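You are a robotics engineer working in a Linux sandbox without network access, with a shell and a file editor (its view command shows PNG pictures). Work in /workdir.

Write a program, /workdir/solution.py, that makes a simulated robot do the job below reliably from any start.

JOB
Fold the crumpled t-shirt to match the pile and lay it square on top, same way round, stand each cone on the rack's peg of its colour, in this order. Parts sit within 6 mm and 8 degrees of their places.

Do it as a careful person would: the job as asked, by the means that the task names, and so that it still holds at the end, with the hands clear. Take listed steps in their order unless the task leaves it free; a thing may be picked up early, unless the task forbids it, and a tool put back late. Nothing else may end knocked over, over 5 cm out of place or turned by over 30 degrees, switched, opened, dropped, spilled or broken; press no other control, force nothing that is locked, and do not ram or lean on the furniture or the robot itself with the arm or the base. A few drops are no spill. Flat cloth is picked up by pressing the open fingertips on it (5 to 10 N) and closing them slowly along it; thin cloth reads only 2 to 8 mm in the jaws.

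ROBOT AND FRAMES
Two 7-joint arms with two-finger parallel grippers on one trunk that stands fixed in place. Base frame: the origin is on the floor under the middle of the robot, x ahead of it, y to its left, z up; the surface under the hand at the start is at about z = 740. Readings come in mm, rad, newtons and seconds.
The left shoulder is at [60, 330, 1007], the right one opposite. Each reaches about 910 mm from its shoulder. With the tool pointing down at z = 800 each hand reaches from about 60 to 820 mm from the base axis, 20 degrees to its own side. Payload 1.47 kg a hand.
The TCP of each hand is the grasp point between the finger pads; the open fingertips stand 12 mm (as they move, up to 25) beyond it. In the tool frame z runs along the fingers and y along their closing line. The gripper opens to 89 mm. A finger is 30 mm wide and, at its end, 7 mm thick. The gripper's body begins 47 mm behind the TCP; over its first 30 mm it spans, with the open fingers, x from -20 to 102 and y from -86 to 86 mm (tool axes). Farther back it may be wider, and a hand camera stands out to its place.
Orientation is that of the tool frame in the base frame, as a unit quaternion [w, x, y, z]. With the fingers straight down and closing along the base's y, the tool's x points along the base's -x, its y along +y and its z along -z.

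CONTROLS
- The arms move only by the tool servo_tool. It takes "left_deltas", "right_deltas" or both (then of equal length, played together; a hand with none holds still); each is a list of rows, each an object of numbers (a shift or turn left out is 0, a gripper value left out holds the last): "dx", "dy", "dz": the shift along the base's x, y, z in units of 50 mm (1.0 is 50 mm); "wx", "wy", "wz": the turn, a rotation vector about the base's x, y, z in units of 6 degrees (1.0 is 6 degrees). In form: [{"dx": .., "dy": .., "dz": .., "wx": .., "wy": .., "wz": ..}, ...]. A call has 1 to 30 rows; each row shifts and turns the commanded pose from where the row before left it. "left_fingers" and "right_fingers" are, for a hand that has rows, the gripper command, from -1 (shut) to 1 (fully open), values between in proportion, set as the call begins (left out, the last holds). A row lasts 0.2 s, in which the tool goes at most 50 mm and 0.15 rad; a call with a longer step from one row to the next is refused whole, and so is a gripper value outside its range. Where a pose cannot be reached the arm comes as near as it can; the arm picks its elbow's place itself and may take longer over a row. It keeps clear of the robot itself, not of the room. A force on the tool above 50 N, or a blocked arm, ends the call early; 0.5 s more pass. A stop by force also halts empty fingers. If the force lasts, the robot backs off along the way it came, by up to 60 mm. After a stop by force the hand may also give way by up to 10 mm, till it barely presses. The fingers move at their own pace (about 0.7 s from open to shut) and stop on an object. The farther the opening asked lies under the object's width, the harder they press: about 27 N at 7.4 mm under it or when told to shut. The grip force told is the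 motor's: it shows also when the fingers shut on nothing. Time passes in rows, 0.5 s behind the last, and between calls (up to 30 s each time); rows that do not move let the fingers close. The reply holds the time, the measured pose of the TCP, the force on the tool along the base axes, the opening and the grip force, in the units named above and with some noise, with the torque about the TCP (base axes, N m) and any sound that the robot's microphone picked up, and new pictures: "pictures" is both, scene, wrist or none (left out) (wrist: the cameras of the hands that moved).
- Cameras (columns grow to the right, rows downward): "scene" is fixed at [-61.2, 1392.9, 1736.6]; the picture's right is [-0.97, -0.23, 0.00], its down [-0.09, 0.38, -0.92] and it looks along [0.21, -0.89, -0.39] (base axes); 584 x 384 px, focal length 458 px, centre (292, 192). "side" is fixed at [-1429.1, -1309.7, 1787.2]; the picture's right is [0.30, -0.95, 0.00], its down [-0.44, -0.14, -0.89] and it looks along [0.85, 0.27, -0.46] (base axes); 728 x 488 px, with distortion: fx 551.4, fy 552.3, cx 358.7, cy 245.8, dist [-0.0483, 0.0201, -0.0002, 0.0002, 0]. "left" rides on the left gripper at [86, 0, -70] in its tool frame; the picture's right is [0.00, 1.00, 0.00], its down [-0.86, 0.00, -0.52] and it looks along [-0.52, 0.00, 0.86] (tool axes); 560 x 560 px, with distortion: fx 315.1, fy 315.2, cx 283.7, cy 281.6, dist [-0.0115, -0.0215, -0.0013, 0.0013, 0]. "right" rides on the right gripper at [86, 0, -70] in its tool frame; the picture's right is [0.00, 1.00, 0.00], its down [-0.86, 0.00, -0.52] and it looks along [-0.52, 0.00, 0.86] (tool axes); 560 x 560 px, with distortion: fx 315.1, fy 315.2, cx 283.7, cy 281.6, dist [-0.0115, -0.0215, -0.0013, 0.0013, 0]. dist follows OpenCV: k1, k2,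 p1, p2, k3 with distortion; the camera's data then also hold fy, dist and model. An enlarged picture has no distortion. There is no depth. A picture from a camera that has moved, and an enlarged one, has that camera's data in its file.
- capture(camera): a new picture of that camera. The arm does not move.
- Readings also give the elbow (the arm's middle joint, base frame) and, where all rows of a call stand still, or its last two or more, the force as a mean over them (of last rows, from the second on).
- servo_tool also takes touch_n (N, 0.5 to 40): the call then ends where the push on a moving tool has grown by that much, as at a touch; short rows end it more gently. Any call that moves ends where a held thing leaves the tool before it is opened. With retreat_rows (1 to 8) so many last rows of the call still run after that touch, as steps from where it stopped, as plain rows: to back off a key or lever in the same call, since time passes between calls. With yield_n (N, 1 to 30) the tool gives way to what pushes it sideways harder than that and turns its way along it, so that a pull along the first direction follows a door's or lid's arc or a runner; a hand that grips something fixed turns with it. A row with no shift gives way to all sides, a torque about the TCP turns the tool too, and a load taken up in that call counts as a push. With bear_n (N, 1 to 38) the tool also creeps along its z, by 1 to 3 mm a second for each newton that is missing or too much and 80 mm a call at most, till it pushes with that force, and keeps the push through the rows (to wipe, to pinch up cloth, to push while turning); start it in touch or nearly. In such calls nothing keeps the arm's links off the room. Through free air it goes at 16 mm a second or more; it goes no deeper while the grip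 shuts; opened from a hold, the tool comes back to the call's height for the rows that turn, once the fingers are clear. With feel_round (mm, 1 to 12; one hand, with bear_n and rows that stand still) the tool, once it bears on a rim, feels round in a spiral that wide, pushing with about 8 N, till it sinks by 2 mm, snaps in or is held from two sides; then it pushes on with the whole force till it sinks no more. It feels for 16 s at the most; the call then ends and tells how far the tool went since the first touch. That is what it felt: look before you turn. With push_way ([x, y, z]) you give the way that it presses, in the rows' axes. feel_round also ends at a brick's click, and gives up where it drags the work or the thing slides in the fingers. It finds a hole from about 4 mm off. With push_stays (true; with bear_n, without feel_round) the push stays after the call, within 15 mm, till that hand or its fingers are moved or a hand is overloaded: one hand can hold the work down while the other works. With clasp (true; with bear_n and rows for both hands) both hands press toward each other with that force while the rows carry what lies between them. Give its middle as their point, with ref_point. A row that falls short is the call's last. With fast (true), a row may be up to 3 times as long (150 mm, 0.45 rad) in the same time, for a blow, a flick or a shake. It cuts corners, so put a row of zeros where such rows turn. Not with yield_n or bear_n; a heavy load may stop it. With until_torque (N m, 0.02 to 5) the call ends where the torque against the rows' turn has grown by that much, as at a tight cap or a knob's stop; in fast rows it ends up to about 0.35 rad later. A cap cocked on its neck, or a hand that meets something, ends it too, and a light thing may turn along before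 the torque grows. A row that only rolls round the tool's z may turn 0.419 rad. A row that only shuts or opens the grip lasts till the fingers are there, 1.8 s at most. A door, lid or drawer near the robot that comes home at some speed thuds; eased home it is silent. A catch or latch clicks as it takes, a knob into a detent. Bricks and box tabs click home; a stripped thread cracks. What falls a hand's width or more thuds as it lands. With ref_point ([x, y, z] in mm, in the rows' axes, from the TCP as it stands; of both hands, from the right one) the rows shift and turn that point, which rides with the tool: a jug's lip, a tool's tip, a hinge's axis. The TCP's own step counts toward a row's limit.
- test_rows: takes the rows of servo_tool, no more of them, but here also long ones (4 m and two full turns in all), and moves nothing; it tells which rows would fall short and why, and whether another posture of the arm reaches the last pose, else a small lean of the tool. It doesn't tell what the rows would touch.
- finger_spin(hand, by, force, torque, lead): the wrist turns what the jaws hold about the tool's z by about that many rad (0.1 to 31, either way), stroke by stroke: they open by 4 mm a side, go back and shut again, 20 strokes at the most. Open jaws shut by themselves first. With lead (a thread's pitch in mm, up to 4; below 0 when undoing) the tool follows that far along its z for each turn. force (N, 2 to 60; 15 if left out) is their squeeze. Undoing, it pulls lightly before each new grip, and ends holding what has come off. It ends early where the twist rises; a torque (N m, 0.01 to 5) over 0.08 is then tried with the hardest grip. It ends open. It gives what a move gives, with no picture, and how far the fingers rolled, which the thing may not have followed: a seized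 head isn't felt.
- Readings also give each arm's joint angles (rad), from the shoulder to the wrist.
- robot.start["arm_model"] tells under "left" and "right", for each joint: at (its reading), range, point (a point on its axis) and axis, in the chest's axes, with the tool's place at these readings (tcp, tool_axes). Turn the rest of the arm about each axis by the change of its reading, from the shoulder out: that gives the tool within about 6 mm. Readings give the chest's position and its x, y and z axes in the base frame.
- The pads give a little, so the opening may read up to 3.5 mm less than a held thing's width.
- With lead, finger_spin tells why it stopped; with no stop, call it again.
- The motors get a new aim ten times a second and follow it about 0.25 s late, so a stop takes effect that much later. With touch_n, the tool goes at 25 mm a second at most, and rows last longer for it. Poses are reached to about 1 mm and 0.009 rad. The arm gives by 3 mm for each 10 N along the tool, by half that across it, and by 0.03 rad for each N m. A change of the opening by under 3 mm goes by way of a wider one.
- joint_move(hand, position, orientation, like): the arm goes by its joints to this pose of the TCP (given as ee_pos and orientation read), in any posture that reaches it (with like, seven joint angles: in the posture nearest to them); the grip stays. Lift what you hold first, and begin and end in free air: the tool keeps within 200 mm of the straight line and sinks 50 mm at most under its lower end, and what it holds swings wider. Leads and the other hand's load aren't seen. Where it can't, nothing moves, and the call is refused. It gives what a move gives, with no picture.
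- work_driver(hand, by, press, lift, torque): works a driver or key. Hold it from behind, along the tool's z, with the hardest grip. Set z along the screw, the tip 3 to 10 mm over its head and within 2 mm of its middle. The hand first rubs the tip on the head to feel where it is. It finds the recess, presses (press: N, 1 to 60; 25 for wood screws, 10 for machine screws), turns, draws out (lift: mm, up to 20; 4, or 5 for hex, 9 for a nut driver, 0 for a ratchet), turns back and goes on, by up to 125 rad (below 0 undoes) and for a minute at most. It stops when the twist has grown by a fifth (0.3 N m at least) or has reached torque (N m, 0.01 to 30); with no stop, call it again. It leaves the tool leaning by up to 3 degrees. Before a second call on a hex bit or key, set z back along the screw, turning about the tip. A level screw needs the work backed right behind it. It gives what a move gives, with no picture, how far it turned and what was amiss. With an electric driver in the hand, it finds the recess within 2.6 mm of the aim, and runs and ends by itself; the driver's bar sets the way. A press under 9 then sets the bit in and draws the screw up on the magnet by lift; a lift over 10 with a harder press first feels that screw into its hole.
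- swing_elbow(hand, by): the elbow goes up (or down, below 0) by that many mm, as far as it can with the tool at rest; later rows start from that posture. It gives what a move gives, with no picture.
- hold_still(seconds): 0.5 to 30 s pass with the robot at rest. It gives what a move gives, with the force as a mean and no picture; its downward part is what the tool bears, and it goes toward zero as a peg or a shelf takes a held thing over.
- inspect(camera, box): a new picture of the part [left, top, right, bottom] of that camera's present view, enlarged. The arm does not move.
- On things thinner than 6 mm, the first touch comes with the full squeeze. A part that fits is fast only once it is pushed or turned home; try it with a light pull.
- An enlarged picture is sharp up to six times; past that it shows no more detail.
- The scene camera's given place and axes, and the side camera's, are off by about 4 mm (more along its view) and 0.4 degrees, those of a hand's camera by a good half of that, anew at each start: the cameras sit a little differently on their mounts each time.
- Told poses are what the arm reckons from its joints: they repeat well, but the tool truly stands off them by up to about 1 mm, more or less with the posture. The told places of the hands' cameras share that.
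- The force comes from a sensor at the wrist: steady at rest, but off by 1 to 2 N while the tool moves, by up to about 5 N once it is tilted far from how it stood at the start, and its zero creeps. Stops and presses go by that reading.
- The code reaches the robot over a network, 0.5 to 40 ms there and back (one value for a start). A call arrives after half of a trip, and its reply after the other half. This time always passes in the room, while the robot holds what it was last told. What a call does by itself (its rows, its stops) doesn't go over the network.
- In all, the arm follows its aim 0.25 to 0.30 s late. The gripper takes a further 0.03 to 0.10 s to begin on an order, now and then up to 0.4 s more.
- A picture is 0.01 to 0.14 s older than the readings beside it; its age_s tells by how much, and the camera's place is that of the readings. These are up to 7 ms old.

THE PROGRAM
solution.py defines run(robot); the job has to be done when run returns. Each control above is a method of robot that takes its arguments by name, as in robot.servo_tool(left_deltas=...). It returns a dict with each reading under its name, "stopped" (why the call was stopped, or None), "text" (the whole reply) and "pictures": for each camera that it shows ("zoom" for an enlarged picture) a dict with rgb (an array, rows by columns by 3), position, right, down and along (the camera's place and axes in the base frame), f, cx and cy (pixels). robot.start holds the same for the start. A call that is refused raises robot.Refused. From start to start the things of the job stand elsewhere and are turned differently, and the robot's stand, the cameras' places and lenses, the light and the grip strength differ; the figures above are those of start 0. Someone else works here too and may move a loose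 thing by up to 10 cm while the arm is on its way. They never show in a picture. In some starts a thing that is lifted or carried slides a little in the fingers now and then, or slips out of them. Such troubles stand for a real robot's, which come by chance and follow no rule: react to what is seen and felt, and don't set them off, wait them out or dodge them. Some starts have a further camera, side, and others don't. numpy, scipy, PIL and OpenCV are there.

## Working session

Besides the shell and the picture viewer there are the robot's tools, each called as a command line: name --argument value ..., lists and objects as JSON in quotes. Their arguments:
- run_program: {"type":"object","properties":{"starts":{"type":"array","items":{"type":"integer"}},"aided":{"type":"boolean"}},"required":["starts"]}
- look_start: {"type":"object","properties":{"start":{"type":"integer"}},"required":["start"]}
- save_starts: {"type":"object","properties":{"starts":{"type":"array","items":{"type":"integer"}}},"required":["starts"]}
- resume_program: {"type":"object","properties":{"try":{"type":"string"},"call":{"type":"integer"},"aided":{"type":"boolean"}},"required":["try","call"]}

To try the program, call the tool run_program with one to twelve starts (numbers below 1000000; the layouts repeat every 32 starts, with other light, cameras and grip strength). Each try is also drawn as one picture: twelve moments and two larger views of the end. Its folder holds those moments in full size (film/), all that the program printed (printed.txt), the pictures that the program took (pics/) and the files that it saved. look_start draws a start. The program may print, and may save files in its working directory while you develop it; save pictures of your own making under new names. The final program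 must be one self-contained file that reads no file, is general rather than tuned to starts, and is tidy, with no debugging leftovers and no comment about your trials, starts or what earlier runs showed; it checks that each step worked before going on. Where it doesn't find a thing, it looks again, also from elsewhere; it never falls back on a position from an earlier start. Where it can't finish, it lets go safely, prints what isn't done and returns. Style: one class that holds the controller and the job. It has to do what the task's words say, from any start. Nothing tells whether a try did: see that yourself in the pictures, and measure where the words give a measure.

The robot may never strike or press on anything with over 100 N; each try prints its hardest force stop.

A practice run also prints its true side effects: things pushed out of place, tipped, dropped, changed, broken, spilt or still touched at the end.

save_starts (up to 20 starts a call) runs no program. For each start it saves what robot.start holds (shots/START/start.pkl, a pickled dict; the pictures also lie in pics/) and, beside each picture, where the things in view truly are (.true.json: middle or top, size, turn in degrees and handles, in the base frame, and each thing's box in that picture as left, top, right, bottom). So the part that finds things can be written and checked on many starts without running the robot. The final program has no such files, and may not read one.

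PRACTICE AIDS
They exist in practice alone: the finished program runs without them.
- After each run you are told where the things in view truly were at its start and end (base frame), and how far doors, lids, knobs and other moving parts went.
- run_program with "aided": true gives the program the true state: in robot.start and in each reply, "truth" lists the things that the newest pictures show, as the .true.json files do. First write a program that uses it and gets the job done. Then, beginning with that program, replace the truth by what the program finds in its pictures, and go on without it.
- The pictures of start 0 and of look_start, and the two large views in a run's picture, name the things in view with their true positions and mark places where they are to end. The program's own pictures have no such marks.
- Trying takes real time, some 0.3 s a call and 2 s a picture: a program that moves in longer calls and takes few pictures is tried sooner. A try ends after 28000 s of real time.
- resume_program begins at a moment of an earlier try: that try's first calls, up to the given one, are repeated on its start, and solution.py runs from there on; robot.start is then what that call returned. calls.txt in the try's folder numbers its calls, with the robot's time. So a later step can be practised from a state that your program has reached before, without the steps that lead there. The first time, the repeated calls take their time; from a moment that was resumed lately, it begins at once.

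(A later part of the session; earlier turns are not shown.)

View /workdir/dev/v.jpg

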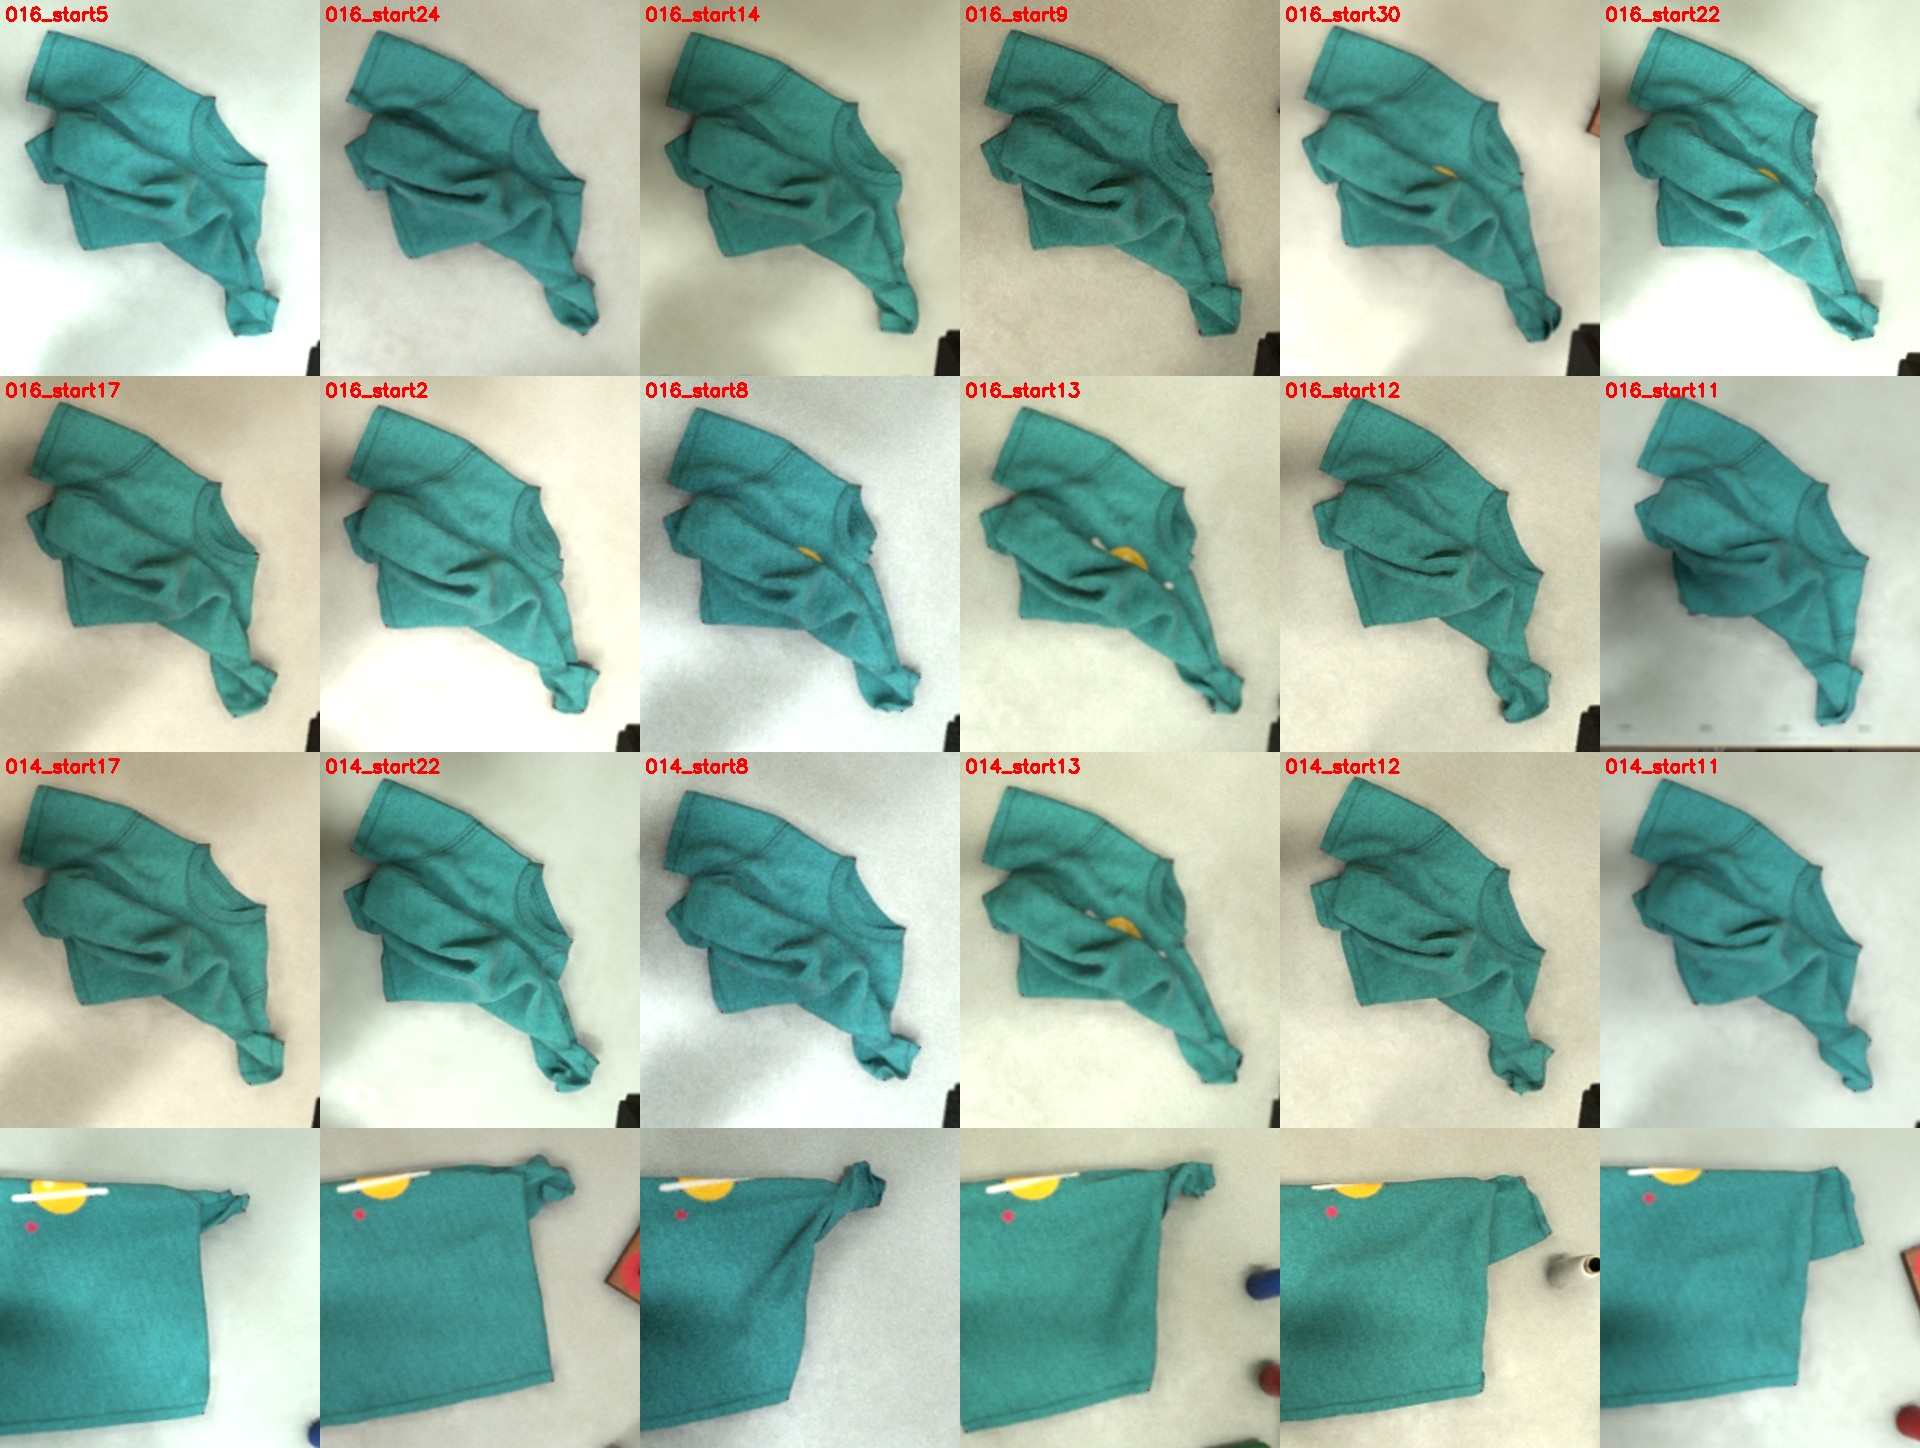

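```bash
cd /workdir && wc -l src/*.py exp/*.py && cat src/10_base.py
```

```text
  225 src/10_base.py
   48 src/20_cam.py
  133 src/30_cloth_vision.py
  357 src/40_cloth.py
   33 exp/common.py
   26 exp/dbg.py
   24 exp/e1.py
   20 exp/e10.py
   64 exp/e11.py
   50 exp/e2.py
   68 exp/e3.py
   57 exp/e4.py
   22 exp/e5.py
   31 exp/e6.py
   43 exp/e7.py
   61 exp/e8.py
   61 exp/e9.py
 1323 total
import itertools
import math

import cv2
import numpy as np
from scipy import ndimage, optimize, spatial
from scipy.spatial.transform import Rotation

HANDS = ("left", "right")
SIDE = {"left": 1.0, "right": -1.0}
SHOULDER = {"left": np.array([60.0, 330.0, 1007.0]), "right": np.array([60.0, -330.0, 1007.0])}
TOOL_DOWN = np.diag([-1.0, 1.0, -1.0])
FULL_OPEN = 89.0
TABLE = 740.0
OTHER = {"left": "right", "right": "left"}
PARKED = {hand: np.array([300.0, side * 620.0, 1100.0, side * (math.pi + 0.6), 0.0, 0.0]) for hand, side in SIDE.items()}

PILE_TOP = TABLE + 68.0
PILE_SIZE = np.array([229.0, 189.0])
HALF_SHIRT = np.array([[6, 0], [0, 54], [9.5, 62], [44, 143], [125, 245], [200, 188], [180, 154], [429, 153]])
SHIRT = np.vstack([HALF_SHIRT, HALF_SHIRT[::-1] * [1, -1]])
SHIRT_LENGTH, SHIRT_WIDTH = 429.0, 306.0
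PINCH = 24.0


def unit(v):
    v = np.asarray(v, float)
    return v / max(np.linalg.norm(v), 1e-9)


def heading(angle):
    return np.array([math.cos(angle), math.sin(angle)])


def bearing(v):
    return math.atan2(v[1], v[0])


def wrap(angle):
    return (angle + math.pi) % (2 * math.pi) - math.pi


def tip_length(opening):
    """How far the fingertips stand beyond the TCP at this opening."""
    return math.sqrt(55.0 ** 2 - (opening / 2 - 9.0) ** 2) - 30.0


def tool_axes(pose):
    """A pose is x, y, z, the yaw of the tool and the lean of its fingers toward x and y."""
    lean = Rotation.from_rotvec([pose[5], -pose[4], 0.0])
    return (lean * Rotation.from_rotvec([0.0, 0.0, pose[3]])).as_matrix() @ TOOL_DOWN


def attitude(axes, near):
    """The yaw, taken next to a given one, and the lean of a tool with these axes."""
    along = axes[:, 2]
    lean = unit(along[:2]) * math.atan2(np.linalg.norm(along[:2]), -along[2])
    upright = Rotation.from_rotvec([lean[1], -lean[0], 0.0]).as_matrix().T @ axes
    return near + wrap(bearing(-upright[:, 0]) - near), lean


def tip_pose(point, yaw, lean=(0.0, 0.0), opening=0.0):
    """The pose that puts the middle between the fingertips at a point."""
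    pose = np.array([*point, yaw, *lean], float)
    pose[:3] -= tool_axes(pose)[:, 2] * tip_length(opening)
    return pose


def stretch_of(hand, pose):
    """How far from the shoulder the arm's wrist joint stands at this pose."""
    along = tool_axes(pose)[:, 2]
    wrist = pose[:3] - along * 247.0 - SHOULDER[hand]
    ahead = wrist @ along
    return math.hypot(ahead, np.linalg.norm(wrist - ahead * along) - 76.0)


def reaches(hand, pose):
    return 160.0 < stretch_of(hand, pose) < 634.0


def free_yaw(hand, point):
    """The yaw from which the wrist can turn equally far either way."""
    return bearing(np.subtract(point[:2], SHOULDER[hand][:2])) + SIDE[hand] * math.pi


def reach_pose(hand, point, yaw, lean=(0.0, 0.0), opening=0.0):
    """The pose with the fingertips at a point, leaning outward or inward as far as the reach asks."""
    outward = unit(np.subtract(point[:2], SHOULDER[hand][:2]))
    if stretch_of(hand, tip_pose(point, yaw, lean, opening)) < 400.0:
        outward = -outward
    poses = []
    for extra in np.arange(0.0, 1.3, 0.03):
        poses.append(tip_pose(point, yaw, lean + outward * extra, opening))
        if reaches(hand, poses[-1]):
            return poses[-1]
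    return min(poses, key=lambda pose: abs(stretch_of(hand, pose) - 400.0))


def resting(pose, opening):
    """The pose raised so that the lowest corner of the fingertips takes the place of their middle."""
    axes = tool_axes(pose)
    return shifted(pose, dz=abs(axes[2, 0]) * 12.0 + abs(axes[2, 1]) * (opening / 2 + 5.0))


def across(v):
    return np.array([-v[1], v[0]])


def resampled(points, step):
    """Points at even steps along a closed polygon."""
    points = np.vstack([points, points[:1]])
    run = np.r_[0, np.cumsum(np.linalg.norm(np.diff(points, axis=0), axis=1))]
    marks = np.arange(0, run[-1], step)
    return np.stack([np.interp(marks, run, points[:, k]) for k in (0, 1)], 1)


def shifted(pose, dx=0.0, dy=0.0, dz=0.0):
    return pose + np.array([dx, dy, dz, 0.0, 0.0, 0.0])


class Trouble(Exception):
    """A step did not work."""


class Job:
    def __init__(self, robot):
        self.robot = robot
        self.state = dict(robot.start)

    # ---- motion ----

    def call(self, control, **arguments):
        reply = getattr(self.robot, control)(**arguments)
        self.state.update(reply)
        return reply

    def axes(self, hand):
        w, x, y, z = self.state[hand + "_orientation"]
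        return Rotation.from_quat([x, y, z, w]).as_matrix()

    def opening(self, hand):
        return float(self.state[hand + "_gripper_width"])

    def pose(self, hand):
        position = np.array(self.state[hand + "_ee_pos"], float)
        expected = bearing(position - SHOULDER[hand]) + SIDE[hand] * (self.state[hand + "_joint angles"][6] + math.pi)
        yaw, lean = attitude(self.axes(hand), expected)
        return np.array([*position, yaw, *lean])

    def tip(self, hand):
        return self.pose(hand)[:3] + self.axes(hand)[:, 2] * tip_length(self.opening(hand))

    def rows(self, paths, speed, turn=0.13):
        """Rows that take each hand through its poses, all hands passing their n-th poses together."""
        last = {hand: self.pose(hand) for hand in paths}
        rows = {hand: [] for hand in paths}
        for leg in zip(*paths.values()):
            count = 1
            for hand, goal in zip(paths, leg):
                change = goal - last[hand]
                angle = abs(change[3]) + np.linalg.norm(change[4:])
                count = max(count, math.ceil(np.linalg.norm(change[:3]) / (0.2 * speed)), math.ceil(angle / turn))
            for hand, goal in zip(paths, leg):
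                poses = np.linspace(last[hand], goal, count + 1)
                for a, b in zip(poses, poses[1:]):
                    spin = Rotation.from_matrix(tool_axes(b) @ tool_axes(a).T).as_rotvec(degrees=True) / 6.0
                    values = [*(b[:3] - a[:3]) / 50.0, *spin]
                    rows[hand].append(dict(zip(("dx", "dy", "dz", "wx", "wy", "wz"), map(float, values))))
                last[hand] = np.array(goal, float)
        return rows

    def move(self, paths, speed=240.0, fingers=None, rest=0, pictures="none", **options):
        paths = {hand: np.atleast_2d(path) for hand, path in paths.items()}
        rows = self.rows(paths, speed, 0.4 if options.get("fast") else 0.14)
        rows = {hand: own + [{"dx": 0.0}] * rest for hand, own in rows.items()}
        count = len(next(iter(rows.values())))
        for first in range(0, count, 30):
            arguments = {hand + "_deltas": own[first:first + 30] for hand, own in rows.items()}
            for hand, opening in (fingers or {}).items():
                arguments[hand + "_fingers"] = float(np.clip(2 * opening / FULL_OPEN - 1, -1, 1))
            reply = self.call("servo_tool", pictures=pictures if first + 30 >= count else "none", **arguments, **options)
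            if reply["stopped"]:
                break
        return reply

    def grip(self, fingers, rows=1, **options):
        arguments = {hand + "_deltas": [{"dx": 0.0}] * rows for hand in fingers}
        for hand, opening in fingers.items():
            arguments[hand + "_fingers"] = float(np.clip(2 * opening / FULL_OPEN - 1, -1, 1))
        return self.call("servo_tool", **arguments, **options)


    def lift_clear(self, *hands, height=TABLE + 170.0):
        """Raises low hands straight up, above everything that stands on the table."""
        low = {hand: self.pose(hand) for hand in hands if self.pose(hand)[2] < height - 15}
        if low:
            self.move({hand: reach_pose(hand, [*self.tip(hand)[:2], height - 20], pose[3], pose[4:], self.opening(hand))
                       for hand, pose in low.items()})

    def travel(self, poses, **options):
        """Takes hands through the air to these poses; a hand that has none gets out of the way."""
        self.lift_clear(*HANDS)
        idle = {hand: PARKED[hand] for hand in HANDS
                if hand not in poses and np.linalg.norm(self.pose(hand)[:3] - PARKED[hand][:3]) > 30}
        for hand in idle:
            if SIDE[hand] * (self.pose(hand)[1] - poses[OTHER[hand]][1]) < 150:
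                self.move({hand: idle[hand]}, 450.0, fast=True)
        poses = {**idle, **poses}
        reply = self.move(poses, 450.0, fast=True, **options)
        for hand, pose in poses.items():
            angles = self.state[hand + "_joint angles"]
            if abs(angles[2]) > 1.1 or np.linalg.norm(self.pose(hand)[:3] - pose[:3]) > 15:
                self.unwind(hand, pose)
        return reply

    def unwind(self, hand, pose):
        """Brings an arm to a pose in free air with its elbow up."""
        azimuth = bearing(pose[:2] - SHOULDER[hand][:2])
        like = [-SIDE[hand] * azimuth, 0.0, 0.0, 1.6, 0.0, 1.4, SIDE[hand] * (pose[3] - azimuth) - math.pi]
        x, y, z, w = Rotation.from_matrix(tool_axes(pose)).as_quat()
        try:
            self.call("joint_move", hand=hand, position=pose[:3].tolist(), orientation=[w, x, y, z], like=like)
        except self.robot.Refused:
            self.call("swing_elbow", hand=hand, by=150.0)
            self.move({hand: pose})
```

```bash
cd /workdir && cat src/20_cam.py src/30_cloth_vision.py
```

```text
    # ---- cameras ----

    @staticmethod
    def project(picture, points):
        """The pixels at which a picture shows points of the base frame."""
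        ray = np.asarray(points, float) - picture["position"]
        depth = np.maximum(ray @ picture["along"], 1e-3)
        x, y = ray @ picture["right"] / depth, ray @ picture["down"] / depth
        if "dist" in picture:
            k1, k2, p1, p2, k3 = picture["dist"]
            r2 = np.minimum(x * x + y * y, 2.2)
            gain = 1 + r2 * (k1 + r2 * (k2 + r2 * k3))
            x, y = (x * gain + 2 * p1 * x * y + p2 * (r2 + 2 * x * x),
                    y * gain + 2 * p2 * x * y + p1 * (r2 + 2 * y * y))
        return np.stack([picture["cx"] + picture["f"] * x - 0.5,
                         picture["cy"] + picture.get("fy", picture["f"]) * y - 0.5], -1)

    @staticmethod
    def rays(picture, pixels):
        """The directions in the base frame in which pixels look."""
        pixels = np.asarray(pixels, float)
        flat = pixels.reshape(-1, 1, 2) + 0.5
        lens = np.array([[picture["f"], 0, picture["cx"]], [0, picture.get("fy", picture["f"]), picture["cy"]], [0, 0, 1]])
        xy = cv2.undistortPoints(flat, lens, np.asarray(picture.get("dist", np.zeros(5)), float)).reshape(pixels.shape)
        rays = xy[..., :1] * picture["right"] + xy[..., 1:] * picture["down"] + picture["along"]
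        return rays / np.linalg.norm(rays, axis=-1, keepdims=True)

    def on_plane(self, picture, pixels, z):
        rays = self.rays(picture, pixels)
        return picture["position"] + rays * ((z - picture["position"][2]) / rays[..., 2:])

    def top_view(self, picture, centre, half, z, step=1.0):
        """The picture laid on a level plane, rows running along x and columns along y."""
        offsets = np.arange(-half, half, step)
        x, y = np.meshgrid(centre[0] + offsets, centre[1] + offsets, indexing="ij")
        pixels = self.project(picture, np.dstack([x, y, np.full_like(x, z)])).astype(np.float32)
        return cv2.remap(picture["rgb"], pixels[..., 0], pixels[..., 1], cv2.INTER_LINEAR)


    def look_at(self, spot, height=1190.0, hand=None):
        """A picture from above a spot, by the hand that gets there best."""
        hand = hand or ("left" if spot[1] > 0 else "right")
        yaw = SIDE[hand] * math.pi
        pose = np.array([min(spot[0] - 64.0, self.edge + 420.0), spot[1], height, yaw, 0.27, 0.0])
        while stretch_of(hand, pose) > 630.0:
            pose[:2] += unit(SHOULDER[hand][:2] - pose[:2]) * 10
        self.travel({hand: pose}, fingers={hand: FULL_OPEN})
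        return self.call("capture", camera=hand)["pictures"][hand]

    # ---- seeing cloth ----

    @staticmethod
    def teal(rgb):
        red, green, blue = cv2.split(cv2.GaussianBlur(rgb.astype(np.float32), (0, 0), 0.9))
        cool = (green + blue) / 2
        return ((cool - red) / (cool + red + 10) > 0.17) & (abs(green - blue) < 0.3 * cool + 3) & (cool > 22)

    @staticmethod
    def yellow(rgb):
        red, green, blue = cv2.split(cv2.GaussianBlur(rgb.astype(np.float32), (0, 0), 0.9))
        return (blue < 0.45 * green) & (green > 0.6 * red) & (green < 1.05 * red) & (red > 60)

    @staticmethod
    def blobs(mask, least):
        """The connected parts of a mask with their holes filled, the largest first."""
        count, labels, stats, _ = cv2.connectedComponentsWithStats(mask.astype(np.uint8), connectivity=4)
        order = 1 + np.argsort(-stats[1:, cv2.CC_STAT_AREA])
        return [ndimage.binary_fill_holes(labels == k) for k in order if stats[k, cv2.CC_STAT_AREA] >= least]

    @staticmethod
    def corners(outline, reach=11, least=0.6):
        """The indices at which an outline, one point a millimetre and anticlockwise, turns sharply outward."""
        before = outline - np.roll(outline, reach, 0)
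        after = np.roll(outline, -reach, 0) - outline
        turn = np.arctan2(before[:, 0] * after[:, 1] - before[:, 1] * after[:, 0], (before * after).sum(1))
        turn = ndimage.gaussian_filter1d(turn, 1.0, mode="wrap")
        return np.flatnonzero((turn > least) & (turn == ndimage.maximum_filter1d(turn, 2 * reach + 1, mode="wrap")))

    @staticmethod
    def outline(mask, origin):
        """The outline of a top view's mask in the base frame, one point a millimetre and anticlockwise."""
        contours = cv2.findContours(mask.astype(np.uint8), cv2.RETR_EXTERNAL, cv2.CHAIN_APPROX_NONE)[0]
        points = max(contours, key=cv2.contourArea)[:, 0, ::-1].astype(np.float32)
        if cv2.contourArea(points, True) < 0:
            points = points[::-1]
        points = ndimage.gaussian_filter1d(points.astype(float), 1.0, axis=0, mode="wrap")
        return resampled(points, 1.0) + origin

    def straight_sides(self, outline, shortest, longest, bow=0.07):
        """The pairs of corners, in anticlockwise order, that a straight stretch of such a length joins."""
        found = []
        for a, b in itertools.permutations(self.corners(outline), 2):
            length = np.linalg.norm(outline[b] - outline[a])
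            stretch = np.roll(outline, -a, 0)[:(b - a) % len(outline)] - outline[a]
            if shortest < length < longest and len(stretch) < 1.15 * length:
                if abs(stretch @ across(unit(outline[b] - outline[a]))).max() < bow * length:
                    found.append((outline[a], outline[b]))
        return found

    def pile_in(self, picture, near):
        """The middle of the pile's top shirt and the way its collar points, or None."""
        top = self.top_view(picture, near, 420, PILE_TOP)
        printed = self.yellow(top)
        for blob in self.blobs(self.teal(top) | printed, 20000):
            if (blob & printed).sum() > 900:
                points = self.outline(blob, near - 420)
                centre, size, angle = cv2.minAreaRect(points.astype(np.float32))
                way = heading(math.radians(angle + (90 if size[0] < size[1] else 0)))
                motif = np.argwhere(blob & printed).mean(0) + near - 420
                if abs(sorted(size) - PILE_SIZE[::-1]).max() < 60:
                    return np.array(centre), way * np.sign((centre - motif) @ way)
        return None

    def front_edge(self, picture, y):
        """The x of the table's front edge beside the line through this y."""
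        middle = np.array([picture["position"][0] - 150.0, y])
        grey = self.top_view(picture, middle, 250, TABLE).astype(float).sum(2)
        rows = np.median(grey[:, 210:290], axis=1)
        rise = np.log(rows[6:330] + 30) - np.log(rows[:324] + 30)
        return middle[0] - 249 + np.flatnonzero(rise >= min(0.22, rise.max())).max()

    def pile_box(self, margin):
        centre, way = self.pile
        half = PILE_SIZE / 2 + margin
        return np.array([[*(centre + a * half[0] * way + b * half[1] * across(way)), z]
                         for a in (-1, 1) for b in (-1, 1) for z in (TABLE + 8, PILE_TOP)])

    def shirt_in(self, picture, z=TABLE + 3):
        """The outline of the loose shirt on the table, or None."""
        rgb = picture["rgb"].copy()
        hull = cv2.convexHull(self.project(picture, self.pile_box(10.0)).clip(-3000, 3000).astype(np.int32))
        cv2.fillConvexPoly(rgb, hull, (0, 0, 0))
        middle = np.array([self.edge + 380.0, picture["position"][1]])
        top = self.top_view({**picture, "rgb": rgb}, middle, 480, z)
        found = self.blobs(self.teal(top), 9000)
        return self.outline(found[0], middle - 480) if found else None

    def find_shirt(self, near):
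        """The outline of the loose shirt, seen from about above it; it is looked for elsewhere if need be."""
        spots = [np.array(near, float)] + [np.array([self.edge + 380.0, self.pile[0][1] - dy]) for dy in (300, 0, 600)]
        for spot in spots:
            outline = self.shirt_in(self.look_at(spot))
            if outline is not None:
                middle = (outline.min(0) + outline.max(0)) / 2
                if np.linalg.norm(middle - spot) > 130:
                    better = self.shirt_in(self.look_at(middle))
                    return outline if better is None else better
                return outline
        raise Trouble("the shirt is nowhere to be seen")

    @staticmethod
    def fit_shirt(outline, origin, angle):
        """Lays the flat shirt's pattern on an outline: the middle of its collar and the way to its hem."""
        pattern = resampled(SHIRT, 6.0)
        pattern = pattern[abs(pattern[:, 1]) < 158]
        tree = spatial.cKDTree(outline)

        def gaps(guess):
            way = heading(guess[2] / 200)
            return tree.query(guess[:2] + pattern @ np.array([way, across(way)]))[0]

        guess = np.array([*origin, angle * 200])
        for scale in (20.0, 4.0):
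            guess = optimize.minimize(lambda g: np.log1p((gaps(g) / scale) ** 2).sum(), guess, method="Nelder-Mead",
                                      options={"initial_simplex": guess + np.vstack([np.zeros(3), np.eye(3) * scale]),
                                               "xatol": 0.3, "fatol": 0.3}).x
        return guess[:2], heading(guess[2] / 200)

    def collar_in(self, outline):
        """The indices of the collar's two points on an outline, in anticlockwise order, or None."""
        pattern = resampled(SHIRT, 3.0)
        pattern = pattern[(pattern[:, 0] < 30)]
        tree, best = spatial.cKDTree(outline), (5.0, None)
        for a, b in itertools.permutations(self.corners(outline, 8, 0.5), 2):
            if 85 < np.linalg.norm(outline[b] - outline[a]) < 125 and (b - a) % len(outline) < 140:
                side = unit(outline[b] - outline[a])
                gaps = tree.query((outline[a] + outline[b]) / 2 + pattern @ np.array([across(side), side]))[0]
                middle = (outline[(a + (b - a) % len(outline) // 2) % len(outline)] - outline[a]) @ across(side)
                if middle > 2.0:
                    best = min(best, (np.minimum(gaps, 12.0).mean(), (a, b)), key=lambda choice: choice[0])
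        return best[1]
```

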